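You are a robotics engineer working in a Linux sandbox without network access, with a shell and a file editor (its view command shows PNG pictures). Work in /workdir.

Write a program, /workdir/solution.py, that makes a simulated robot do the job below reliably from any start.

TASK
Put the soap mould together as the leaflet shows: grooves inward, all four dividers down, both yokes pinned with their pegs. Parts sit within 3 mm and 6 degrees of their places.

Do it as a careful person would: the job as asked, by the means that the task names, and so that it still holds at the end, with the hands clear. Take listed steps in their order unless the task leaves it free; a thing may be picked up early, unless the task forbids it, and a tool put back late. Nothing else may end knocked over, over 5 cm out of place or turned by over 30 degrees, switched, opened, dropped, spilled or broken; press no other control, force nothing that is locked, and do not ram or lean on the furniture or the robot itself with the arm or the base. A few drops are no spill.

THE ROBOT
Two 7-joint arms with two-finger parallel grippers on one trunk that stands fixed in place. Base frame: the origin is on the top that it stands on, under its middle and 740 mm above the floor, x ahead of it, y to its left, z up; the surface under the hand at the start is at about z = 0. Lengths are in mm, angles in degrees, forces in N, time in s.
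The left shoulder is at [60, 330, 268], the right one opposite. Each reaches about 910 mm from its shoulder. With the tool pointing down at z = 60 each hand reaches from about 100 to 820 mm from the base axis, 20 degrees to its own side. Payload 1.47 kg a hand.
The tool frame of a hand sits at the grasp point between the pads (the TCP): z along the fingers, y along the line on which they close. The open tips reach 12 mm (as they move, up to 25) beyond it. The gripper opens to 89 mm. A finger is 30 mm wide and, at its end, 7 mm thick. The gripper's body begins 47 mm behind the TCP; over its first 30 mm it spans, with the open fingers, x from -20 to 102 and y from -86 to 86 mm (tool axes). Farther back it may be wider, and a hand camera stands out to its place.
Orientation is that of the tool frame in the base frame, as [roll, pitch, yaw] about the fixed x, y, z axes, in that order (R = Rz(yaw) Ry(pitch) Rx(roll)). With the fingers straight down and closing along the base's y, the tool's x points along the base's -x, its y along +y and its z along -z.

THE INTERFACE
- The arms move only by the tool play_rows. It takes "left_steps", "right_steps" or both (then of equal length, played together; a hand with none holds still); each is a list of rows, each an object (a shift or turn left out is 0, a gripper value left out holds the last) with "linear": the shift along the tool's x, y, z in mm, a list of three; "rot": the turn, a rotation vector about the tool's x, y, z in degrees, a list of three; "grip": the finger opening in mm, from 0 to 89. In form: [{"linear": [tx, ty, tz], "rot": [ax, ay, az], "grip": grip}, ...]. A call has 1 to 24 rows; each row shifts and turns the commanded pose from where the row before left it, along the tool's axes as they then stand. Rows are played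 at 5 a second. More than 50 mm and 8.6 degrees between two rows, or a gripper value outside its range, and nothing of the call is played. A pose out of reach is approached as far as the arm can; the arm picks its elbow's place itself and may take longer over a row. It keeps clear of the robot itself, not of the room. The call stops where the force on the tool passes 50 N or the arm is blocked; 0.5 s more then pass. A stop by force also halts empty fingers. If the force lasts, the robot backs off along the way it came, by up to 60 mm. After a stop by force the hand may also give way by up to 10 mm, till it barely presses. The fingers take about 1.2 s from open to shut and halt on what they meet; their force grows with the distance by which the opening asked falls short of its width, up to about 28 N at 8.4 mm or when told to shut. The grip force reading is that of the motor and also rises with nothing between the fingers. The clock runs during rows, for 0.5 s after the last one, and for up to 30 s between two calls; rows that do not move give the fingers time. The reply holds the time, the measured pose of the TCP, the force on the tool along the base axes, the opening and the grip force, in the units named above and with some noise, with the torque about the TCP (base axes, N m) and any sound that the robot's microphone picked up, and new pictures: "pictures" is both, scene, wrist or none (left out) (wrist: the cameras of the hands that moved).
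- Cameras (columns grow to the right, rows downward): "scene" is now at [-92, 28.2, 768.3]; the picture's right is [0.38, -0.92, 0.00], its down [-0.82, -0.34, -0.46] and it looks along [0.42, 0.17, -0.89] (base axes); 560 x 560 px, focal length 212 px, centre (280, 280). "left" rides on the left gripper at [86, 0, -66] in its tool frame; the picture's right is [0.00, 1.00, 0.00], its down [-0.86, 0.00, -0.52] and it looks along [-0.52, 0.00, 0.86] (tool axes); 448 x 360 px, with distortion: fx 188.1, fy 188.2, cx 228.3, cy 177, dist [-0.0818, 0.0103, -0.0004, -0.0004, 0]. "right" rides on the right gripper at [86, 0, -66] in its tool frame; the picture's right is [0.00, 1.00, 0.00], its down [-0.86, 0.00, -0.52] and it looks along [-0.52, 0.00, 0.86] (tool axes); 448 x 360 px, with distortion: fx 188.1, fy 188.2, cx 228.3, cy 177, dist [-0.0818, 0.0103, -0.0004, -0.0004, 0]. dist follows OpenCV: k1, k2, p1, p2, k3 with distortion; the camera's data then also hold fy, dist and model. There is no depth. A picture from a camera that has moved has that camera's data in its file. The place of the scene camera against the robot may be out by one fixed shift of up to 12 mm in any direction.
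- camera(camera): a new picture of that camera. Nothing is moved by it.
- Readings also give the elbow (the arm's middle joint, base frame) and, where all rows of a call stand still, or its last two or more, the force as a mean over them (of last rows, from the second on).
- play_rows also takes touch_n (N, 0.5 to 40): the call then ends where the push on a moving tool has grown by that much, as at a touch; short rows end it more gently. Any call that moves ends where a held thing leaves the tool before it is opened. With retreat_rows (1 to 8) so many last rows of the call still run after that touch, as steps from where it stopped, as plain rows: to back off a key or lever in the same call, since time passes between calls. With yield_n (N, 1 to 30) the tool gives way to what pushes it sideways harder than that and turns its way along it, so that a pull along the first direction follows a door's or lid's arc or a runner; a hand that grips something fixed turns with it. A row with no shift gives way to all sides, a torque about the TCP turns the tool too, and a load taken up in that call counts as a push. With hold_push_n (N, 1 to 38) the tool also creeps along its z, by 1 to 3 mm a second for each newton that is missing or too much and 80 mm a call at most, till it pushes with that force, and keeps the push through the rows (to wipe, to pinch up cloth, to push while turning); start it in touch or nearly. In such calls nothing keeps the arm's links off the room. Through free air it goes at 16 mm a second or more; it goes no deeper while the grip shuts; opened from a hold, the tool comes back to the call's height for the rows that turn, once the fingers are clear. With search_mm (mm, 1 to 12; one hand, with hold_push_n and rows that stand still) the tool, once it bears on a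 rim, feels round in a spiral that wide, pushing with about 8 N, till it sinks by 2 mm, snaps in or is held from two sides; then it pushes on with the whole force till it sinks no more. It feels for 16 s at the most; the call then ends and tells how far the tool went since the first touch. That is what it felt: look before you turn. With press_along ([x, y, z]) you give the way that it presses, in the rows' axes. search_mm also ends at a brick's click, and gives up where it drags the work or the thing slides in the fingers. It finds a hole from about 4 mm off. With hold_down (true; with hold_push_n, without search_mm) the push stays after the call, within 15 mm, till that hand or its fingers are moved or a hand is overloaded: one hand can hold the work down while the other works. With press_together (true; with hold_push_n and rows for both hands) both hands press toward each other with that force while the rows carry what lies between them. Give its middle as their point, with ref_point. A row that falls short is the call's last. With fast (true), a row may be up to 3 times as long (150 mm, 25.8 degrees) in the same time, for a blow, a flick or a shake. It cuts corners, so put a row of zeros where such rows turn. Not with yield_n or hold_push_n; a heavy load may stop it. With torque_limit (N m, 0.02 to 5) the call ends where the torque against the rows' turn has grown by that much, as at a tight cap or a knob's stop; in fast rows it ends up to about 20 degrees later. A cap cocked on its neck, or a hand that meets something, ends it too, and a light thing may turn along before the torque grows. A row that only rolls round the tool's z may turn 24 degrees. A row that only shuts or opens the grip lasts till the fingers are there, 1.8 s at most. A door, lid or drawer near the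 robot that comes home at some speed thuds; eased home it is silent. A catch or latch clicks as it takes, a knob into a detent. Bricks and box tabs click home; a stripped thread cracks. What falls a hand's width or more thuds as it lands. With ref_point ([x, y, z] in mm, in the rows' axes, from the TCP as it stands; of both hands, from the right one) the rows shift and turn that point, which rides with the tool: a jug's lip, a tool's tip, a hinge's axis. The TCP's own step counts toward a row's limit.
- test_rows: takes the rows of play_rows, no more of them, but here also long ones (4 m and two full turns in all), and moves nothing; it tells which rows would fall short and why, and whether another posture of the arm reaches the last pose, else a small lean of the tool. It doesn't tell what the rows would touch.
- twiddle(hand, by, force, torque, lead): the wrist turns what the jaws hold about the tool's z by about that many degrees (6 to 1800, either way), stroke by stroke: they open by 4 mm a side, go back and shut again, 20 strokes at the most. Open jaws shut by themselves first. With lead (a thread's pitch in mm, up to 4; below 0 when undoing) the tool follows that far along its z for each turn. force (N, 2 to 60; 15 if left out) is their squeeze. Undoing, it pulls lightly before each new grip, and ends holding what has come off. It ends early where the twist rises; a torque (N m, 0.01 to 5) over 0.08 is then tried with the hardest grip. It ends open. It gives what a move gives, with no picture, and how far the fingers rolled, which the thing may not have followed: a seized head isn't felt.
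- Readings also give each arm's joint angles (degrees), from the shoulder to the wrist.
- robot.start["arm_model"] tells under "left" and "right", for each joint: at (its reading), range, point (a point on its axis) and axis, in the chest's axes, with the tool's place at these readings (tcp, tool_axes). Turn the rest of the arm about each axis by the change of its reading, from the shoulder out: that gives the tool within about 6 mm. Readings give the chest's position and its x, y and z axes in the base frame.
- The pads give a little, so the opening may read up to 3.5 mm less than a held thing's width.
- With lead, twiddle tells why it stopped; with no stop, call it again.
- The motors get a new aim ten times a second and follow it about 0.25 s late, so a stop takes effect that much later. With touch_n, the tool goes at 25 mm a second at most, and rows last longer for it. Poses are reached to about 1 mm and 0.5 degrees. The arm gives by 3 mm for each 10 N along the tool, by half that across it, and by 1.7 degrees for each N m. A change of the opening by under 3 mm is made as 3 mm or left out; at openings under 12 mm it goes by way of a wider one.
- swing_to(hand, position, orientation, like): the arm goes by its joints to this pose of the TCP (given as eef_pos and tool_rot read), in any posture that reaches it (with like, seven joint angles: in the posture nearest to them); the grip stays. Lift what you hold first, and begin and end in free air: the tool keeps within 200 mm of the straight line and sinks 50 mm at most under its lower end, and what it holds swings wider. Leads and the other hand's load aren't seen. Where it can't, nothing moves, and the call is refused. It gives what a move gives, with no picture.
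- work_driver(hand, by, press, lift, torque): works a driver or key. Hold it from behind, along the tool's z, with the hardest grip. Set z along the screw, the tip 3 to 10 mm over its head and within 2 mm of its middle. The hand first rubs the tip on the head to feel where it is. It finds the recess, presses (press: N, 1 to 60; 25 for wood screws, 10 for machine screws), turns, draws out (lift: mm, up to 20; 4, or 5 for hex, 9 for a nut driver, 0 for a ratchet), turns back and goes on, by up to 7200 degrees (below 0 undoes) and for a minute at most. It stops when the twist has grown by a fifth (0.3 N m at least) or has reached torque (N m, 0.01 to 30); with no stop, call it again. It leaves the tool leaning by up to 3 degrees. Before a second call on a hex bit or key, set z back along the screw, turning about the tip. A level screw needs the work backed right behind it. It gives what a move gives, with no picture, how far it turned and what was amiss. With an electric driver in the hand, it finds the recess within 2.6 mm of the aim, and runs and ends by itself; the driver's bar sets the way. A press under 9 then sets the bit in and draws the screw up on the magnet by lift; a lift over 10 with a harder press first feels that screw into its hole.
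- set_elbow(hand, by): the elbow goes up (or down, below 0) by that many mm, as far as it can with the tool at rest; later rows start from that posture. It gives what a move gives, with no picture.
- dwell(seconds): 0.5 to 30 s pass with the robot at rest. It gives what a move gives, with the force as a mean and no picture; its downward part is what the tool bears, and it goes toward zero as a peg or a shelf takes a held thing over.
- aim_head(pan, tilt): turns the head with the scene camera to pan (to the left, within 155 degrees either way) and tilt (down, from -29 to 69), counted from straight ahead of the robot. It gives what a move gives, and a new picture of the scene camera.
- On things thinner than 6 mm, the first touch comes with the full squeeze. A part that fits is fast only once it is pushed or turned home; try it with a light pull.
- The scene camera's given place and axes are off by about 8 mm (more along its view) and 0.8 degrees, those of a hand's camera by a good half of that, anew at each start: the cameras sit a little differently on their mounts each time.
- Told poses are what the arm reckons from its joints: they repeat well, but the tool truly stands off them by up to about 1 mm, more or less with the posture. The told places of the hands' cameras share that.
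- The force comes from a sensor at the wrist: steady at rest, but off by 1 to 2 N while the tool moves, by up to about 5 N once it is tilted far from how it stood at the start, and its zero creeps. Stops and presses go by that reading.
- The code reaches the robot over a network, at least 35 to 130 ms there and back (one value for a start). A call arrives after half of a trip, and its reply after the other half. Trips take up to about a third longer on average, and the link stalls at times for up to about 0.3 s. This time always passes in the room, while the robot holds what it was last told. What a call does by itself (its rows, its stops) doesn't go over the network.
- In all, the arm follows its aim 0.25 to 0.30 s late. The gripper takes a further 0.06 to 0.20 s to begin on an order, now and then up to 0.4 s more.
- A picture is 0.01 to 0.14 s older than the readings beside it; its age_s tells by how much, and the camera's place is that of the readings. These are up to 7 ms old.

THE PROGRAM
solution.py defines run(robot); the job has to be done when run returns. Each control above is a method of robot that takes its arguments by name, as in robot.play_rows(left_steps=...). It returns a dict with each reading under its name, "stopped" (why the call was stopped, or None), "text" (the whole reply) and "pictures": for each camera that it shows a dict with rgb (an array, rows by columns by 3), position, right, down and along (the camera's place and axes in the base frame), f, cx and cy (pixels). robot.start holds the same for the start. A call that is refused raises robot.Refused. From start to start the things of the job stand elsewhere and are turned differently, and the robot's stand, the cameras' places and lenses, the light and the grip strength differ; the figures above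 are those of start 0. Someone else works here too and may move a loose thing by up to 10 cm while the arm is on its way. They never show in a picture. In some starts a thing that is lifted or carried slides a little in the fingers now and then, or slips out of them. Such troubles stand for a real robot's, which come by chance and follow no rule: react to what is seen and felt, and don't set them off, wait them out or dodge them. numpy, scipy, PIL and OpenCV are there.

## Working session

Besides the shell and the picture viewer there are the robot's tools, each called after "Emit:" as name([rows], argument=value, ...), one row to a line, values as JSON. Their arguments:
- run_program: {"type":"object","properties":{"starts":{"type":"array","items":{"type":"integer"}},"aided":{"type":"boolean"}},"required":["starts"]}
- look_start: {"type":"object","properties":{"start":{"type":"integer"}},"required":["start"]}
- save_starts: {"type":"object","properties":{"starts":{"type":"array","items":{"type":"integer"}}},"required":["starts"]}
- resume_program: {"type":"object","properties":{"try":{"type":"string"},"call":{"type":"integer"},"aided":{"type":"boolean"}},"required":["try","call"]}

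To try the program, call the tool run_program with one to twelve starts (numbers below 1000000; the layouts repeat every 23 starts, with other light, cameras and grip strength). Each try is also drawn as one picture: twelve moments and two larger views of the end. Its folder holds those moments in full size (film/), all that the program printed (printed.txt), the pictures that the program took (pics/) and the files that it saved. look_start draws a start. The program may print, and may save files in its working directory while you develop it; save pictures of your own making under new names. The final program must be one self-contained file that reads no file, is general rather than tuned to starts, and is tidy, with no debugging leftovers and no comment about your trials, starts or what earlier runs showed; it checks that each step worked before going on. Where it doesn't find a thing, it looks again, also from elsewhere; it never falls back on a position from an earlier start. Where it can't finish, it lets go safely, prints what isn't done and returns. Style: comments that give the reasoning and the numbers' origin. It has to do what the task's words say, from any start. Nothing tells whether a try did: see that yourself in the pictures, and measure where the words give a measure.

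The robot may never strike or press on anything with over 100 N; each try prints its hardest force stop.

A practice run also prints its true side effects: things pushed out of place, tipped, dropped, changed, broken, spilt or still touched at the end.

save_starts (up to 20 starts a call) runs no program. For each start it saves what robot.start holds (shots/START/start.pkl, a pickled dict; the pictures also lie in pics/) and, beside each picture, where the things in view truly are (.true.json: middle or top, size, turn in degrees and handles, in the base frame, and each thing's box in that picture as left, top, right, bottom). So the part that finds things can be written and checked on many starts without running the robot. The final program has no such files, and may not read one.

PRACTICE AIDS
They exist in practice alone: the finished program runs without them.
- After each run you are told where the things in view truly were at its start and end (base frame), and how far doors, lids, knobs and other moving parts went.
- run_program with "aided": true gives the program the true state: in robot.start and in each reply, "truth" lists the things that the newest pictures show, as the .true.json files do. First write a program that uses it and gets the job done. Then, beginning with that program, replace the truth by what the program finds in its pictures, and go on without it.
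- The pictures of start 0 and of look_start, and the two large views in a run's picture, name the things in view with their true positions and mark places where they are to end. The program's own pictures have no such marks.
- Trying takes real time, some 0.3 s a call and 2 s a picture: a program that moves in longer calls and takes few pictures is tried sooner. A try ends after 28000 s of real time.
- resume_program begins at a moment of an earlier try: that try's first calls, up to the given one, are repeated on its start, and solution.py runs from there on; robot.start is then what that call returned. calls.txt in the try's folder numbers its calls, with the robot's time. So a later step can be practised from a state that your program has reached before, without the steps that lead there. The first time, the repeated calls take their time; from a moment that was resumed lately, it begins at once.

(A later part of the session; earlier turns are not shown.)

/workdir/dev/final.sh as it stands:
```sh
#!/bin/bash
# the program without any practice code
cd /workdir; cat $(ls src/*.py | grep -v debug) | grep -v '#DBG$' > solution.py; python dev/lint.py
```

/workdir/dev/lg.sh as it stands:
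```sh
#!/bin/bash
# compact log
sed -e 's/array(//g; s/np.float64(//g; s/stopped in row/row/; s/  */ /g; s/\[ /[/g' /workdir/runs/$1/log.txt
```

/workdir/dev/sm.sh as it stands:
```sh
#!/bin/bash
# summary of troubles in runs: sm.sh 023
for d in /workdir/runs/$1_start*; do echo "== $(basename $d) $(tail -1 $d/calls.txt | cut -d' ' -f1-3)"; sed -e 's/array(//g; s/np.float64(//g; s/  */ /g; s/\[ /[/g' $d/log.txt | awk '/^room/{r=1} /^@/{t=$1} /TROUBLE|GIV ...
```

Emit:
run_program(starts=[101,113,117,118,119], aided=true)

```text
start 101: the program ran to its end; ended at 774 s after 425 calls; force stops 0; side effects: none; picture: runs/036_start101/film.png
truly, at the start (base frame, mm): mould base middle [303.0, -110.0, 10.0], turned -154.0 degrees; grooved side middle [319.0, 196.0, 33.0], turned 79.0 degrees; end block middle [419.0, 198.0, 28.0], turned -25.0 degrees; blue yoke middle [23.0, 167.0, 15.0], turned -61.0 degrees; locking peg middle [397.0, -593.0, 25.0], turned 167.0 degrees; grooved side middle [236.0, -435.0, 33.0], turned -88.0 degrees; end block middle [432.0, 76.0, 28.0], turned -102.0 degrees; blue yoke middle [288.0, 423.0, 15.0], turned -53.0 degrees; locking peg middle [480.0, -358.0, 25.0], turned 110.0 degrees; divider middle [342.0, -304.0, 42.0], turned -97.0 degrees; divider middle [336.0, -354.0, 42.0], turned -97.0 degrees; divider middle [330.0, -403.0, 42.0], turned -97.0 degrees; divider middle [323.0, -453.0, 42.0], turned -97.0 degrees; leaflet middle [632.0, -121.0, 133.0], turned -87.0 degrees; divider holder middle [329.0, -408.0, 9.0], turned -97.0 degrees
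truly, at the end (base frame, mm): mould base middle [304.0, -108.0, 10.0], turned -154.0 degrees; grooved side middle [284.0, -67.0, 44.0], turned 26.0 degrees; end block middle [397.0, -64.0, 48.0], turned -154.0 degrees; blue yoke middle [210.0, -153.0, 76.0], turned 26.0 degrees; locking peg middle [397.0, -64.0, 86.0], turned -14.0 degrees; grooved side middle [323.0, -149.0, 44.0], turned -154.0 degrees; end block middle [210.0, -153.0, 48.0], turned -154.0 degrees; blue yoke middle [397.0, -64.0, 76.0], turned -155.0 degrees; locking peg middle [210.0, -153.0, 86.0], turned 1.0 degrees; divider middle [286.0, -117.0, 58.0], turned 26.0 degrees; divider middle [251.0, -134.0, 58.0], turned 26.0 degrees; divider middle [356.0, -83.0, 58.0], turned -154.0 degrees; divider middle [321.0, -100.0, 58.0], turned -154.0 degrees; soap pot middle [630.0, 390.0, 65.0], turned -82.0 degrees; divider holder middle [329.0, -408.0, 9.0], turned -97.0 degrees; leaflet middle [632.0, -121.0, 133.0], turned -87.0 degrees
The mould is put together.

start 113: the program ran to its end; ended at 1362 s after 634 calls; force stops 0; side effects: none; picture: runs/036_start113/film.png
truly, at the start (base frame, mm): mould base middle [243.0, 233.0, 10.0], turned -81.0 degrees; grooved side middle [234.0, 588.0, 33.0], turned 90.0 degrees; end block middle [387.0, 268.0, 28.0], turned 38.0 degrees; blue yoke middle [287.0, 623.0, 15.0], turned -11.0 degrees; locking peg middle [413.0, -53.0, 25.0], turned -77.0 degrees; grooved side middle [116.0, -72.0, 33.0], turned -108.0 degrees; end block middle [457.0, 379.0, 28.0], turned -20.0 degrees; blue yoke middle [410.0, 524.0, 15.0], turned -49.0 degrees; locking peg middle [513.0, -192.0, 25.0], turned 41.0 degrees; divider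 middle [334.0, 10.0, 42.0], turned -96.0 degrees; divider middle [329.0, -40.0, 42.0], turned -96.0 degrees; divider middle [324.0, -90.0, 42.0], turned -96.0 degrees; divider middle [318.0, -139.0, 42.0], turned -96.0 degrees; divider holder middle [323.0, -95.0, 9.0], turned -96.0 degrees; leaflet middle [625.0, 193.0, 133.0], turned -84.0 degrees
truly, at the end (base frame, mm): mould base middle [246.0, 230.0, 10.0], turned -81.0 degrees; grooved side middle [291.0, 237.0, 44.0], turned -81.0 degrees; end block middle [230.0, 333.0, 48.0], turned 99.0 degrees; blue yoke middle [230.0, 332.0, 76.0], turned -81.0 degrees; locking peg middle [229.0, 333.0, 86.0], turned 52.0 degrees; grooved side middle [201.0, 223.0, 44.0], turned 99.0 degrees; blue yoke middle [262.0, 127.0, 76.0], turned 99.0 degrees; locking peg middle [262.0, 127.0, 86.0], turned -65.0 degrees; divider middle [237.0, 288.0, 58.0], turned -81.0 degrees; divider middle [242.0, 249.0, 58.0], turned -81.0 degrees; divider middle [249.0, 211.0, 58.0], turned 98.0 degrees; divider middle [254.0, 172.0, 58.0], turned 98.0 degrees; divider holder middle [323.0, -95.0, 9.0], turned -96.0 degrees; leaflet middle [625.0, 193.0, 133.0], turned -84.0 degrees
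Trying again: the grooved side has slipped out of the fingers.
Trying again: the grooved side did not go down.
Trying again: the end block did not go down.
Trying again: the yoke did not go down.
Trying again: the right arm has no free way.
Trying again: the right arm has no free way.
The mould is put together.

start 117: the program ran to its end; ended at 757 s after 421 calls; force stops 0; side effects: none; picture: runs/036_start117/film.png
truly, at the start (base frame, mm): mould base middle [240.0, 16.0, 10.0], turned -89.0 degrees; grooved side middle [249.0, 366.0, 33.0], turned 96.0 degrees; end block middle [36.0, 216.0, 28.0], turned -170.0 degrees; blue yoke middle [449.0, 241.0, 15.0], turned 57.0 degrees; grooved side middle [176.0, -308.0, 33.0], turned -80.0 degrees; end block middle [391.0, 131.0, 28.0], turned 59.0 degrees; blue yoke middle [291.0, 548.0, 15.0], turned 77.0 degrees; divider middle [442.0, -122.0, 42.0], turned -100.0 degrees; divider middle [434.0, -171.0, 42.0], turned -100.0 degrees; divider middle [426.0, -220.0, 42.0], turned -100.0 degrees; divider middle [417.0, -270.0, 42.0], turned -100.0 degrees; divider holder middle [425.0, -225.0, 9.0], turned -100.0 degrees; leaflet middle [634.0, -77.0, 133.0], turned -95.0 degrees
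truly, at the end (base frame, mm): mould base middle [240.0, 15.0, 10.0], turned -89.0 degrees; grooved side middle [285.0, 15.0, 44.0], turned -89.0 degrees; end block middle [238.0, 118.0, 48.0], turned -89.0 degrees; blue yoke middle [242.0, -91.0, 76.0], turned -89.0 degrees; locking peg middle [237.0, 119.0, 86.0], turned 173.0 degrees; grooved side middle [194.0, 14.0, 44.0], turned 91.0 degrees; end block middle [242.0, -90.0, 48.0], turned 91.0 degrees; blue yoke middle [238.0, 119.0, 76.0], turned 91.0 degrees; locking peg middle [243.0, -91.0, 86.0], turned 156.0 degrees; divider middle [240.0, 34.0, 58.0], turned -89.0 degrees; divider middle [240.0, -44.0, 58.0], turned -89.0 degrees; divider middle [238.0, 73.0, 58.0], turned -89.0 degrees; divider middle [240.0, -5.0, 58.0], turned -90.0 degrees; divider holder middle [425.0, -226.0, 9.0], turned -100.0 degrees; soap pot middle [630.0, 490.0, 65.0], turned -82.0 degrees
The mould is put together.

start 118: the program ran to its end; ended at 757 s after 422 calls; force stops 0; side effects: none; picture: runs/036_start118/film.png
truly, at the start (base frame, mm): mould base middle [287.0, 132.0, 10.0], turned -90.0 degrees; grooved side middle [237.0, 452.0, 33.0], turned 98.0 degrees; end block middle [154.0, 127.0, 28.0], turned 42.0 degrees; blue yoke middle [415.0, 397.0, 15.0], turned 106.0 degrees; locking peg middle [205.0, -253.0, 25.0], turned 168.0 degrees; grooved side middle [127.0, -116.0, 33.0], turned -70.0 degrees; end block middle [405.0, 262.0, 28.0], turned -169.0 degrees; blue yoke middle [413.0, 527.0, 15.0], turned 93.0 degrees; locking peg middle [443.0, -261.0, 25.0], turned -174.0 degrees; divider middle [336.0, -102.0, 42.0], turned -92.0 degrees; divider middle [334.0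, -152.0, 42.0], turned -92.0 degrees; divider middle [332.0, -202.0, 42.0], turned -92.0 degrees; divider middle [330.0, -252.0, 42.0], turned -92.0 degrees; divider holder middle [332.0, -207.0, 9.0], turned -92.0 degrees; leaflet middle [619.0, 178.0, 133.0], turned -92.0 degrees; soap pot middle [630.0, 590.0, 65.0], turned -82.0 degrees
truly, at the end (base frame, mm): mould base middle [290.0, 131.0, 10.0], turned -91.0 degrees; grooved side middle [336.0, 130.0, 44.0], turned -91.0 degrees; end block middle [289.0, 27.0, 48.0], turned 89.0 degrees; blue yoke middle [288.0, 27.0, 76.0], turned 89.0 degrees; locking peg middle [291.0, 235.0, 86.0], turned 140.0 degrees; grooved side middle [245.0, 132.0, 44.0], turned 89.0 degrees; end block middle [292.0, 235.0, 48.0], turned -91.0 degrees; blue yoke middle [292.0, 235.0, 76.0], turned -91.0 degrees; locking peg middle [289.0, 27.0, 86.0], turned -174.0 degrees; divider middle [290.0, 112.0, 58.0], turned -91.0 degrees; divider middle [291.0, 190.0, 58.0], turned -91.0 degrees; divider middle [289.0, 72.0, 58.0], turned -91.0 degrees; divider middle [290.0, 151.0, 58.0], turned -91.0 degrees; divider holder middle [332.0, -207.0, 9.0], turned -92.0 degrees; leaflet middle [619.0, 178.0, 133.0], turned -92.0 degrees
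The mould is put together.

start 119: the program ran to its end; ended at 866 s after 478 calls; force stops 0; side effects: none; picture: runs/036_start119/film.png
truly, at the start (base frame, mm): mould base middle [242.0, 16.0, 10.0], turned -93.0 degrees; grooved side middle [250.0, 315.0, 33.0], turned 99.0 degrees; end block middle [358.0, -76.0, 28.0], turned -168.0 degrees; blue yoke middle [413.0, 153.0, 15.0], turned -36.0 degrees; locking peg middle [412.0, -185.0, 25.0], turned 9.0 degrees; grooved side middle [185.0, -329.0, 33.0], turned -84.0 degrees; end block middle [461.0, 276.0, 28.0], turned -178.0 degrees; blue yoke middle [357.0, 401.0, 15.0], turned -132.0 degrees; locking peg middle [441.0, -348.0, 25.0], turned -80.0 degrees; divider middle [329.0, -224.0, 42.0], turned -93.0 degrees; divider middle [327.0, -273.0, 42.0], turned -93.0 degrees; divider middle [325.0, -323.0, 42.0], turned -93.0 degrees; divider middle [323.0, -373.0, 42.0], turned -93.0 degrees; divider holder middle [325.0, -328.0, 9.0], turned -93.0 degrees; leaflet middle [629.0, 16.0, 133.0], turned -91.0 degrees
truly, at the end (base frame, mm): mould base middle [247.0, 14.0, 10.0], turned -94.0 degrees; grooved side middle [292.0, 10.0, 44.0], turned -94.0 degrees; end block middle [254.0, 117.0, 48.0], turned 86.0 degrees; blue yoke middle [239.0, -90.0, 76.0], turned -94.0 degrees; locking peg middle [240.0, -90.0, 86.0], turned -25.0 degrees; grooved side middle [201.0, 17.0, 44.0], turned 86.0 degrees; end block middle [240.0, -90.0, 48.0], turned 86.0 degrees; blue yoke middle [255.0, 117.0, 76.0], turned -95.0 degrees; locking peg middle [255.0, 117.0, 86.0], turned -84.0 degrees; divider middle [245.0, -6.0, 58.0], turned -94.0 degrees; divider middle [251.0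, 72.0, 58.0], turned -94.0 degrees; divider middle [248.0, 33.0, 58.0], turned -95.0 degrees; divider middle [242.0, -45.0, 58.0], turned -95.0 degrees; divider holder middle [325.0, -328.0, 9.0], turned -93.0 degrees; leaflet middle [629.0, 16.0, 133.0], turned -91.0 degrees
Trying again: the grooved side did not go down.
The mould is put together.
```

```bash
cd /workdir && bash dev/final.sh && cmp solution.py dev/solution_23of23.py && echo restored; bash dev/lg.sh 036_start119 | grep -n -m60 '' | cut -c1-170 | tail -5; bash dev/sm.sh 036 150 | awk '/^==/{p=($2~/113|119/)} p'
```

```text
lint ok
unused: ['HOLDER_FLOOR']
restored
56:@190.9
57:plan grooved side 25.71 ('right', 'put_down', [450.28, 4.17, 69.77]), [-0. , -0.51, -0.86]), 90.25951671170155)) 1s
58:put [-0.08 -0.77 1.23 -0.36 0.04 -0.09] [0.2 0.3 1. ]
59:@208.4
60: marks [16.13 -1.07 2.57 -13.71]
== 036_start113 634 1362.1 s
@166.6 TROUBLE the grooved side has slipped out of the fingers
@169.4 NOWAY right [-79. -7.6 -0.9 96.9 -0.1 90.7 0.3] [78.5 -4.8 -2.4 120.3 -0.2 64.7 46.2] [110.43 -60.22 0. 158.41 0. 81.81 -99.57] [70 70 70 70 70
@169.4 NOWAY right [-79. -7.6 -0.9 96.9 -0.1 90.7 0.3] [78.5 -4.8 -2.4 120.3 -0.2 64.7 46.2] [61.3 -18.55 0. 133.71 0. 64.84 31.3 ] [70 70 70 70 70 70
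@169.4 NOWAY right [-79. -7.6 -0.9 96.9 -0.1 90.7 0.3] [60.7 -18.2 0.8 133.4 0. 64.9 91.6] [110.43 -60.22 0. 158.41 0. 81.81 -99.57] [70 70 70 70 70 7
@169.4 NOWAY right [-79. -7.6 -0.9 96.9 -0.1 90.7 0.3] [65.7 6.9 3.7 106.6 -0.8 66.6 39.9] [110.43 -60.22 0. 158.41 0. 81.81 -99.57] [70 70 70 70 70 7
@169.4 NOWAY right [-79. -7.6 -0.9 96.9 -0.1 90.7 0.3] [65.7 6.9 3.7 106.6 -0.8 66.6 39.9] [52.2 -28.92 0. 141.98 0. 66.94 52.2 ] [70 70 70 70 70 70]
@169.4 find grooved side 0.81 [120.66 -63.61 7.47] -111.79 [-0. 1. -0.] 4
@273.5 feel stopped in row 14 (r [0.03 0.41 -5.13 0.01 0.07 0. ] 4.99
@318.8 over 0.77 [-0.79 -2.28 0.93 -0.19 -0.19 -0.07] None k007
@358.4 TROUBLE the grooved side did not go down
@399.5 put [0.81 -0.95 -4.6 -0.34 -0.04 0.16] [-1. -0.2 1.8]
@421.2 find grooved side 0.84 [449.98 38.6 -1.23] -60.02 [0. -0. 1.] 4
@553.4  push 0.00
@553.4 TROUBLE the end block did not go down
@591.5 put [0.59 -0.07 10.69 0.03 -0.13 -0.23] [-0.4 -0.2 0.1]
@605.6 find end block 0.76 [210.36 -40.41 -0.09] 89.64 [-0. 0. 1.] 4
@675.8  push 0.00
@739.4  push 0.00
@796.5  push 0.20
@858.6  push 0.50
@921.5  push 0.00
@978.5  push 0.30
@1079.6 TROUBLE the yoke did not go down
@1091.6 put [0.19 -0.54 -0.57 0.11 0.1 0.17] [0. -0.2 0.5]
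@1125.5 find yoke 0.89 [449.13 151.37 -0.45] 90.70 [0. 0. 1.] 4
@1174.2 NOWAY right [49.3 39.9 1.3 58.3 -0.8 81.9 -9.6] [-78.6 -7.7 -1.3 97. -0.2 90.7 0.2] [51.05 35.31 0. 87.06 0. 57.63 -39.66] [-34.44 -33.83 -14.
@1174.2 TROUBLE the right arm has no free way
@1174.2 NOWAY right [49.3 39.9 1.3 58.3 -0.8 81.9 -9.6] [-78.6 -7.7 -1.3 97. -0.2 90.7 0.2] [51.05 35.31 0. 87.06 0. 57.63 140.34] [-34.44 -33.83 -14.
@1174.2 TROUBLE the right arm has no free way
== 036_start119 478 865.6 s
@161.1  in 4 [-0.71 -0.04 0.69] [0.92 -1.49 6.49 -0.27 0.98 -0.2 ]
@161.1 TROUBLE the grooved side did not go down
@190.9 put [-0.08 -0.77 1.23 -0.36 0.04 -0.09] [0.2 0.3 1. ]
@208.4 find grooved side 0.75 [450.29 -40.53 0.64] 90.17 [-0. -0. 1.] 4
@319.7  push -0.40
@378.1  push 0.00
@441.6  push -0.30
@497.8  push -0.10
@559.5  push -0.60
@613.1  push -0.10
```

```bash
cd /workdir && bash dev/lg.sh 036_start119 | sed -n 28,75p | cut -c1-190; echo ======; bash dev/lg.sh 036_start113 | grep -v NOWAY | awk '/^@/{t=substr($1,2)+0} t>160 && t<620' | cut -c1-190
```

```text
@107.6
plan grooved side 0.19 ('left', 'insert', [287.96, 15.61, 79.19]), [-0.01, -0.26, -0.97]), 87.12842003174336)) 0s
 regard 0.69 [0.49 0.56 0.1 0.01 0.04 -0.11]
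 base 0.73 [0.78 -1. -0.02]
 k002
 regard 0.70 [0.45 0.26 0.15 -0.26 0.04 -0.1 ]
 base 0.46 [0.09 0.28 0.01]
 k003
 down False [0. 0.1 0.3] -0.08
 k004
 placed grooved side 0.94 [0.18 45.52 10.96] [0.24 -0.03 0.08] height 0.37
 marks [3.84 0. 0. -2.18]
@139.4
plan grooved side 14.04 ('right', 'take', [189.8 , -372.59, 69.55]), [-0.06, 0.5 , -0.87]), -83.61374178153983)) 1s
 marks [3.31 0. 0. -2.58]
check grooved side 0.84 [0.76 0.02 0.02 -0.01 -0. -0.09]
 k005
grip 16.10 [0.3 -0.2 0.2] [-0.09 0.17 0.71 0.13 -0.1 -0.16]
@161.1
plan grooved side 4.55 ('right', 'insert', [200.76, 57.49, 81.16]), [-0.03, -0.5 , -0.87]), 86.82658261271132)) 0s
 regard 0.36 [-0.17 0.21 -0.38 0.2 -0.36 0. ]
 base 0.78 [-0.28 0.44 -0.05]
 k006
 regard 0.56 [-0.15 0.14 -0.53 -0.2 -0.63 -0.13]
 base 0.52 [0.33 -0.41 0.04]
 k007
 in 4 [-0.71 -0.04 0.69] [0.92 -1.49 6.49 -0.27 0.98 -0.2 ]
TROUBLE the grooved side did not go down
@190.9
plan grooved side 25.71 ('right', 'put_down', [450.28, 4.17, 69.77]), [-0. , -0.51, -0.86]), 90.25951671170155)) 1s
put [-0.08 -0.77 1.23 -0.36 0.04 -0.09] [0.2 0.3 1. ]
@208.4
 marks [16.13 -1.07 2.57 -13.71]
find grooved side 0.75 [450.29 -40.53 0.64] 90.17 [-0. -0. 1.] 4
@251.0
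plan grooved side 0.32 ('left', 'take', [450.23, -40.51, 65.48]), [0., -0., -1.]), -89.82577084615694)) 0s
 marks [4. 0. 0. -3.85]
check grooved side 0.90 [-0.11 0.58 -0.01 0. -0. 0.07]
 k008
grip 16.10 [0.2 -0.6 0. ] [0.08 0.13 -0.11 -0.1 -0.05 0.06]
@273.9
plan grooved side 0.23 ('left', 'insert', [198.28, 14.55, 76.13]), [0., -0., -1.]), -93.17836529946837)) 0s
 regard 0.63 [0.22 0.37 -1. -0.34 0.08 0.03]
 base 0.83 [1.2 -0.01 -0.63]
 k009
 regard 0.72 [0.14 0.58 -0.26 -0.04 0.04 0.01]
 base 0.56 [-0.34 0.25 0.06]
 k010
======
@166.6
plan grooved side 0.92 ('left', 'insert', [200.09, 219.82, 76.96]), [-0.04, 0.25, -0.97]), -81.12583844311503)) 0s
TROUBLE the grooved side has slipped out of the fingers
@169.4
 marks [0. -13.18 -1.51 -8.88]
find grooved side 0.81 [120.66 -63.61 7.47] -111.79 [-0. 1. -0.] 4
@273.5
plan grooved side 49.92 ('right', 'take', [68.66, -104.74, 20.04]), [0., -0., -1.]), -111.79455394150219)) 5s
 marks [0. -1.78 0. -1.58]
check grooved side 0.90 [0.28 0.87 -0.34 0.02 -0.03 -0. ]
 k006
feel row 14 (r [0.03 0.41 -5.13 0.01 0.07 0. ] 4.99
grip 65.90 [0.6 0. 0.2] [0.13 -0.09 0.47 -0.09 0.11 0. ]
@318.8
plan grooved side 34.73 ('right', 'hand_over', [292.5 , -135.16, 268.66]), [-0.19, 0.63, -0.75]), -156.58253270791386)) 1s
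over 0.77 [-0.79 -2.28 0.93 -0.19 -0.19 -0.07] None k007
 marks [3. 0. 0. -3.]
grip 16.00 [-0.8 -1. 0.1] [-0.22 0.67 0.21 -0.08 0.05 0.07]
 handed [-0.5 -0.8 0.1] 16.00
@358.4
plan grooved side 0.74 ('left', 'insert', [206.08, 181.52, 77.63]), [-0.04, 0.25, -0.97]), 98.87404127977494)) 0s
 regard 0.58 [0.17 0.14 -4.6 -0.11 0.11 0.02]
 base 0.82 [0.19 -0.2 -0.17]
 k008
 regard 0.58 [0.08 0.12 -3.94 -0.04 0.09 0.08]
 base 0.58 [0.34 -0.06 0.11]
 k009
 down False [-0.3 -1.3 0.7] 6.03
TROUBLE the grooved side did not go down
@399.5
plan grooved side 27.81 ('left', 'put_down', [429.29, 75.65, 72.4 ]), [0.13, -0.23, -0.97]), -60.09213983371239)) 1s
put [0.81 -0.95 -4.6 -0.34 -0.04 0.16] [-1. -0.2 1.8]
@421.2
 marks [14.93 -2.77 0.8 -15.75]
find grooved side 0.84 [449.98 38.6 -1.23] -60.02 [0. -0. 1.] 4
@467.5
plan grooved side 4.54 ('left', 'take', [449.02, 40.31, 66.64]), [0.13, -0.22, -0.97]), -60.01642146948842)) 2s
 marks [4. 0. 0. -4.]
check grooved side 0.88 [0.05 0.54 -0.15 0.01 -0. 0.1 ]
 k010
grip 16.00 [-1.3 -0.4 0.6] [0.24 0.05 0.29 -0.03 0.09 -0.21]
@500.6
plan grooved side 2.83 ('left', 'insert', [200.26, 220.17, 77.29]), [-0.04, 0.25, -0.97]), 98.91796735615675)) 0s
 regard 0.70 [-0.23 0.27 -3.89 0.03 -0.07 0.04]
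 base 0.84 [-0.55 -2.47 0.09]
 k011
 regard 0.73 [-0.22 0.31 -3.67 0.13 -0.1 0.05]
 base 0.59 [0.47 0.06 0.13]
 k012
 down False [-0.6 -0.2 0.3] 0.20
 k013
 placed grooved side 0.96 [0.09 -45.68 11.07] [0.1 0.02 0.14] height 0.65
 marks [4. 0. 0. -3.68]
@533.0
plan end block 0.96 ('left', 'take', [456.63, 379.4 , 57.08]), [0., 0., -1.]), -110.45843612843149)) 0s
 marks [1. 0. 0. 1.]
check end block 0.93 [0.16 -0.47 -0.03 0. -0. 0.07]
 k014
grip 18.10 [-0.4 -0.4 0.1] [-0.12 0.06 0.21 0.07 0.19 -0.01]
@553.4
plan end block 0.67 ('left', 'insert', [261.99, 127.05, 75.67]), [-0., 0., -1.]), 8.64875908278096)) 0s
 regard 0.52 [0.31 -0.01 -3.42 0.01 0.05 0.1 ]
 base 0.87 [-0.88 1.05 -0.04]
 k015
 regard 0.46 [0.25 -0.05 -3.37 -0.03 0.07 0.13]
 base 0.59 [-0.08 -0.18 0.04]
 k016
 push 0.00
 down row 15 (l [-0.4 -0.3 0. ] 6.63
TROUBLE the end block did not go down
@591.5
plan end block 22.97 ('left', 'put_down', [210.01, -40.33, 60.91]), [-0., 0., -1.]), -90.1724795547828)) 1s
put [0.59 -0.07 10.69 0.03 -0.13 -0.23] [-0.4 -0.2 0.1]
@605.6
 marks [2.94 0. 0. 2.94]
find end block 0.76 [210.36 -40.41 -0.09] 89.64 [-0. 0. 1.] 4
```

```bash
cd /workdir && cat src/60_job.py
```

```text
# ---------------------------------------------------------------- handling the parts
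SAGGING = (0.15, 0.3, 4, 0.3, 0.1, 0.3)         # if a held part gives way at all, it mostly just sinks
JUST_SEEN = (0.6, 0.6, 0.1, 0.03, 0.03, 0.2)    # the arm's slack between two pictures
HELD_OUT = (4, 4, 4, 0.5, 0.5, 0.5)             # a part in the other hand
# The play that each kind of part has at its place on the base.
IN_MOULD = {SIDE: (0.4, 0.4, 0.1, 0.3, 0.05, 0.15), END: (0.6, 0.8, 0.2, 0.2, 0.5, 0.8),
            DIVIDER: (0.6, 0.8, 0.2, 0.2, 0.5, 0.8), YOKE: (1, 0.6, 0.2, 0.2, 0.3, 0.8),
            PEG: (1, 1, 0.3, 1, 1, 0.1)}
# The leaflet's steps, each with its places on the base.
STEPS = {SIDE: [pose((0, POCKET_Y, POCKET_FLOOR)), pose((0, -POCKET_Y, POCKET_FLOOR), (0, 0, 180))],
         END: [pose((x, 0, BASE_TOP), (0, 0, 90)) for x in END_X],
         DIVIDER: [pose((x, 0, BASE_TOP), (0, 0, 90)) for x in DIVIDER_X],
         YOKE: [pose((x, 0, RIM - YOKE_LEGS), (0, 0, 90)) for x in END_X],
         PEG: [pose((x, 0, RIM - YOKE_LEGS), (0, 0, 90)) for x in END_X]}
SLOTS = [pose((x, 0, HOLDER_FLOOR), (0, 0, 90)) for x in HOLDER_X]


class Handling(Bench):
    """The things that can be done with a part. Each checks its own outcome, and raises Trouble if that is bad."""

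    def __init__(self, robot):
        super().__init__(robot)
        self.base, self.holder = (Body(shape, shift(-999), ON_TABLE) for shape in (BASE, HOLDER))
        self.just_found = None

    def loose(self, shape):
        return [b for b in self.bodies if b.shape is shape and b.root is not self.base]

    def mounted(self, shape):
        return [b for b in self.bodies if b.shape is shape and b.root is self.base]

    def vacant(self, shape):
        return [p for p in STEPS.get(shape, ()) if all(norm(b.T[:2, 3] - p[:2, 3]) > 15 for b in self.mounted(shape))]

    def seat(self, shape, place):
        """A place on the base, corrected for where the parts under it truly sit."""
        if shape is SIDE:
            return place
        top = lambda body, x=0: apply(body.T, (x, 0, body.shape.size[2]))[:2]
        hole = lambda kind: min(map(top, self.mounted(kind)), key=lambda xy: norm(xy - place[:2, 3]))
        a, b = (top(side, place[0, 3] * np.sign(side.T[0, 0])) for side in self.mounted(SIDE))
        middle, skew = (a + b) / 2, np.degrees(np.arctan((a[0] - b[0]) / (b[1] - a[1])))
        if shape is YOKE:
            middle[0], skew = hole(END)[0], 0
        elif shape is PEG:
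            middle, skew = (hole(END) + hole(YOKE)) / 2, 0
        return pose((*middle, place[2, 3]), (0, 0, 90 + skew))

    def check(self, view, body):
        """Fit a body anew in a picture from close by, and make sure that it has not been moved."""
        shape, was = body.shape, body.T
        chart = Chart([view], self.room, body.middle[:2], 130 + shape.size[0] / 2)
        match = search(chart, body, self.resting, [was], [spin(z=-yaw_of(was)) @ shift(*-was[:2, 3]) @ was])
        body.put(right_way([view], body, self.resting, was), ON_TABLE)
        if shape is PEG:
            # It looks the same at any turn, so it keeps the one that the plan was made for.
            body.put(body.T @ spin(z=yaw_of(inv(body.T) @ was)), ON_TABLE)
        log('check', shape.name, match, offset(body.T, was))  #DBG
        # Just where it was seen before, a weaker match will do. A thing that has moved needs more than one picture.
        away = apart(shape, body.T, was)
        if away > 14 or match < (MATCH if away > 5 else 0.33):
            body.put(body.T if match > MATCH else was, ON_TABLE)
            body.lost = True
            raise Trouble(f'the {shape.name} does not show where it was')
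        fit([view], family(body, self.resting), self.resting, (2, 2))
        log('  ', keep(view, trace(view, family(body, self.resting), self.resting, 2)))  #DBG

    def shut_on(self, arm, part, grasp, goal):
        """Shut the fingers. Returns whether they hold something of the right width."""
        arm.grip(0)
        log('grip', arm.opening, arm.force, offset(arm.pose, goal))  #DBG
        if not -3.6 < arm.opening - grasp.width < 2:
            arm.grip(grasp.opening)
            return False
        # The pads draw the part into their plane; within that it stays as the hand found it.
        x, _, z, _, pitch, _ = offset(inv(arm.pose) @ goal, np.eye(4))
        part.put(np.eye(4), SAGGING, pose((x, 0, z), (0, pitch, 0)) @ inv(grasp.T))
        arm.load, arm.grasp, arm.misses = part, grasp, 0
        return True

    def take(self, arm, part, grasp, later):
        self.travel(arm, above(part.world() @ grasp.T, HOVER), [part.world() @ grasp.T, *later])
        arm.grip(grasp.opening)
        view = arm.look()
        self.check(view, part.root)
        goal = view.as_told(part.world() @ grasp.T)
        arm.move(above(goal, HOVER - 25))
        if grasp.seats:
            stopped = arm.move(goal, 5, touch_n=5)
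        else:
            # A part that lies flat leaves the tips little to spare, so they feel for what it lies on,
            # and then rise by as much as they will come forward in shutting.
            forward = tip_reach(grasp.width) - tip_reach(grasp.opening)
            stopped = arm.move(above(goal, 6), 5, touch_n=4)
            if not stopped:
                touched = arm.move(above(goal, -forward - 3), 1, touch_n=3)
                log('feel', touched and touched[:20], offset(arm.pose, goal), forward)  #DBG
                arm.move(above(arm.aim, forward + 0.4) if touched else above(goal, -1))
                stopped = arm.pose[2, 3] > goal[2, 3] + 3.5
        if stopped or not self.shut_on(arm, part, grasp, goal):
            log('take', part.shape.name, stopped, offset(arm.pose, goal))  #DBG
            arm.move(above(arm.aim, HOVER), 15)
            part.root.lost = True
            raise Trouble(f'the fingers did not get hold of the {part.shape.name}')
        # Slowly at first: a divider has to come out of its slot without taking the holder along.
        stopped = arm.lift(24, 4) or arm.lift(HOVER - 24, 15)
        if stopped:
            self.let_go(arm).lost = True
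            raise Trouble(f'lifting the {part.shape.name} was stopped: {stopped}')

    def let_go(self, arm):
        part = arm.unload()
        arm.grip(min(89, arm.grasp.width + 12))
        arm.move(above(arm.aim, 50), 10)
        return part

    def put_down(self, arm, T):
        """Set the held part on the table, to take it anew."""
        part = arm.load
        goal = T @ inv(part.in_hand)
        self.travel(arm, shift(z=HOVER) @ goal, [goal])
        # It may have sunk in the fingers, so the table is felt for.
        arm.move(shift(z=12) @ goal, 5, touch_n=5) or arm.move(shift(z=-8) @ goal, 1, touch_n=4)
        log('put', offset(arm.pose, goal), arm.force)  #DBG
        early = arm.pose[2, 3] > goal[2, 3] + 18
        # If it meets something too early wherever it goes, it does not sit in the fingers as was thought.
        if early and arm.misses < 3:
            arm.misses += 1
            arm.lift(HOVER, 15)
            raise Trouble(f'something is in the way of the {part.shape.name}')
        self.let_go(arm).put(T, ON_TABLE)
        # After a miss it may not have been held where it was thought to be, so it gets a look from all sides.
        part.lost = arm.misses > 0

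    def hand_over(self, giver, grasp, T):
        """Hold the part out at T, and have the other hand take it by its top."""
        part, taker = giver.load, self.other(giver)
        self.travel(giver, T @ inv(part.in_hand))
        shown = Body(part.shape, giver.pose @ part.in_hand, HELD_OUT)
        ready = shown.T @ grasp.T @ shift(z=-2 * HOVER)
        way = self.route(taker, ready, giver.joints)
        if not way:
            raise Trouble(f'the {taker.name} arm has no free way to the other hand')
        taker.go(way, ready)
        taker.grip(grasp.opening)
        stopped = taker.move(shown.T @ grasp.T @ shift(z=-HOVER), 5, touch_n=5)
        view = taker.look()
        scenery = [shown, Body(Shape('hand', None, hand_boxes(giver.opening)), giver.pose, HELD_OUT)]
        # It may have slid toward the giver's finger tips.
        starts = [shift(*slid * giver.pose[:3, 2]) @ shown.T for slid in (0, 5, 10)]
        match = track([view], shown, [shown], scenery, [*starts, sweep([view], shown, [shown], scenery)])
        log('over', match, offset(shown.T, shown.expected), stopped, keep(view, trace(view, [shown], scenery, 2)))  #DBG
        goal = view.as_told(shown.T @ grasp.T)
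        stopped = stopped or (match < 0.3 and 'it does not show as it should')
        turned = right_way([view], shown, scenery, shown.T)
        if not stopped and apart(part.shape, turned, shown.T) > 1:
            part.put(np.eye(4), SAGGING, inv(giver.pose) @ turned)
            stopped = 'it is the other way round'
        stopped = stopped or taker.move(goal @ shift(z=-50), 10) or taker.move(goal, 4, touch_n=5)
        if stopped or not self.shut_on(taker, part, grasp, goal):
            giver.misses += 1
            taker.move(ready, 10)
            raise Trouble(f'the {part.shape.name} was not handed over: {stopped or "the fingers missed it"}')
        giver.load = None
        giver.grip(giver.grasp.opening)
        giver.back(40, 5) or giver.back(100, 20)
        log('  handed', taker.force, taker.opening)  #DBG

    def sight(self, arm, first):
        """Fit both the held part and the mould in one picture, so that the camera's errors cancel."""
        part, view, base = arm.load, arm.look(), self.base
        mould, scenery = family(base, self.resting), self.resting + [part]
        # A part can sink in the fingers but not rise; taken from the other hand, it may be 2 mm off either way.
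        starts = [part.T] + [shift(z=-sunk) for sunk in range(0, 13, 2)]
        match = track([view], part, [part], scenery, starts, lambda T: T[2, 3] < 2.5)
        log('  regard', match, offset(part.T, part.expected))  #DBG
        base.put(base.T, ON_TABLE if first else JUST_SEEN)
        match = track_along([view], base, scenery) if first else track([view], base, mould, scenery, [base.T])
        log('  base', match, offset(base.T, base.expected)[[0, 1, 5]])  #DBG
        # The mould shows well in the first, higher look; less will do if it has just been seen from all sides.
        if first and (match < (MATCH if self.just_found is base else SURE) or apart(BASE, base.T, base.expected) > 14):
            base.put(base.expected, ON_TABLE)
            base.lost = True
            raise Trouble('the mould does not show where it was')
        fit([view], mould + [part], scenery, (2, 2))
        log('  ', keep(view, trace(view, mould + [part], scenery, 2)))  #DBG
        return view

    def insert(self, arm, place, twin):
        part = arm.load
        shape, entry = part.shape, ENTRY[part.shape]

        def over(height, T=np.eye(4)):
            return shift(z=height) @ self.base.T @ self.seat(shape, place) @ T @ twin @ inv(part.in_hand)

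        # From higher up the whole base shows, which a side held right over it hides.
        self.travel(arm, over(100), [over(0)])
        view = self.sight(arm, first=True)
        stopped = arm.move(view.as_told(over(entry + 12)), 5, touch_n=8)
        if not stopped:
            view = self.sight(arm, first=False)
            # The end nearer the fingers leads, or the other after a miss; the part leans to where the hand has room.
            along, ways = (twin @ inv(part.in_hand))[0, 3], []
            for end, face in itertools.product((1, -1), repeat=2):
                way = [view.as_told(over(0, T)) for T in way_in(shape, end, face)]
                cost = 100 * (end * along < -10) + ((end * twin[0, 0] > 0) == arm.misses)
                ways.append((cost + min(50, self.strain(arm, way[1], arm.grasp.width, rise=5)), way))
            stopped = self.feel_in(arm, min(ways, key=lambda w: w[0])[1], view.as_told(over(0))[2, 3])
        if stopped:
            arm.misses += 1
            arm.lift(max(5, over(entry + 15)[2, 3] - arm.aim[2, 3]), 3)
            raise Trouble(f'the {shape.name} did not go down')
        self.let_go(arm).put(self.seat(shape, place), IN_MOULD[shape], self.base)
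        self.inspect([arm.look()], [part])

    @staticmethod
    def feel_in(arm, way, seated):
        """Take a part along its way in and down to the tool height `seated`. Returns whether it got stuck."""
        shape = arm.load.shape
        height = lambda: arm.pose[2, 3] - seated
        down = lambda to: shift(z=seated + to - arm.aim[2, 3]) @ arm.aim
        arm.move(way[0], 3)
        idle = arm.force[2]
        for T in way[1:]:
            stopped = arm.move(T, 1, turn=1, touch_n=5 if shape in (YOKE, PEG) else 10)
            if stopped or VERBOSE: log('  in' if stopped else '  stage', [W is T for W in way].index(True) - 1, arm.force @ (T @ arm.load.in_hand)[:3, :3], (offset(arm.pose, T).reshape(2, 3) @ (T @ arm.load.in_hand)[:3, :3]).ravel())  #DBG
            # Light touches are part of the way in, but being held up by 2.5 mm is a corner on the rim.
            if stopped and arm.pose[2, 3] > T[2, 3] + 2.5 and shape is not PEG:
                return True
        # So is a lasting push on a block or divider, which turns in the fingers before it stops the hand.
        if shape in (END, DIVIDER): log('  push', float(arm.force[2] - idle))  #DBG
        if shape in (END, DIVIDER) and arm.force[2] - idle > 3.5:
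            return True
        for _ in range(3 if shape is PEG else 1):
            stopped = height() > 10 and arm.move(down(4), 3, touch_n=6)
            stopped or arm.move(down(-4), 1, touch_n=5)
            log('  down', stopped and stopped[:20], arm.force, height())  #DBG
            # The holes in yoke and block are not bevelled; a peg that bears on either rim feels round for it.
            if shape is not PEG or height() < 10:
                break
            arm.play([arm.aim] * 2, hold_push_n=8, search_mm=3, press_along=(-arm.aim[2, :3]).tolist())
            arm.aim = arm.pose
            log('  searched', arm.readings['text'][:200], arm.force, height())  #DBG
        # What stands only a little high has sunk in the fingers; the picture afterwards tells.
        return height() > min(ENTRY[shape] / 3, 6)

    def stance(self, views, part):
        """How far a part stands above its seat, at its higher end; with the pose that fits it best."""
        seat, sigma, half = part.expected, part.sigma, part.shape.bounds[1, 0]
        # A side may be caught on the rim with either end or both; the others wedge on their way down.
        rim = ENTRY[SIDE]
        lifts = [(0, rim), (rim, 0), (rim, rim)] if part.shape is SIDE else [(h, h) for h in (4, 8, 12)]
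        starts = [part.T] + [seat @ pose((0, 0, (a + b) / 2), (0, np.degrees((a - b) / half / 2), 0)) for a, b in lifts]
        loose = Body(part.shape, seat, (0.7, 0.5, 4, 0.3, np.degrees(4 / max(half, 60)), 0.3), self.base)
        track(views, loose, [loose], [b for b in self.resting if b is not part], starts)
        return apply(inv(seat) @ loose.T, [(-half, 0, 0), (half, 0, 0)])[:, 2].max(), loose.world()

    def inspect(self, views, parts):
        """Fit the mould in the views, and give up for lost each of these parts that does not show in its place."""
        base, mould = self.base, family(self.base, self.resting)
        base.put(base.T, ON_TABLE)
        track(views, base, mould, self.resting, [base.T, sweep(views, base, mould, self.resting)])
        traces = fit(views, mould, self.resting, (3, 2, 2))
        log('  ', keep(views[0], [e for e in traces if e.view is views[0]]))  #DBG
        base.lost = agreement(traces) < MATCH
        for part in () if base.lost else parts:
            match = agreement([e for e in traces if e.body is part], unseen=0.5)
            height, T = self.stance(views, part)
            log('  placed', part.shape.name, match, part.T[:3, 3], offset(part.T, part.expected)[3:], 'height', height)  #DBG
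            # From above, a height is seen to about 4 mm; a part that is caught on a rim stands 9 mm high or more.
            turned = apart(part.shape, right_way(views, part, self.resting, part.T), part.T) > 1
            if match < 0.4 or height > 5 or turned:
                part.put(T, ON_TABLE)
                part.lost = True
```

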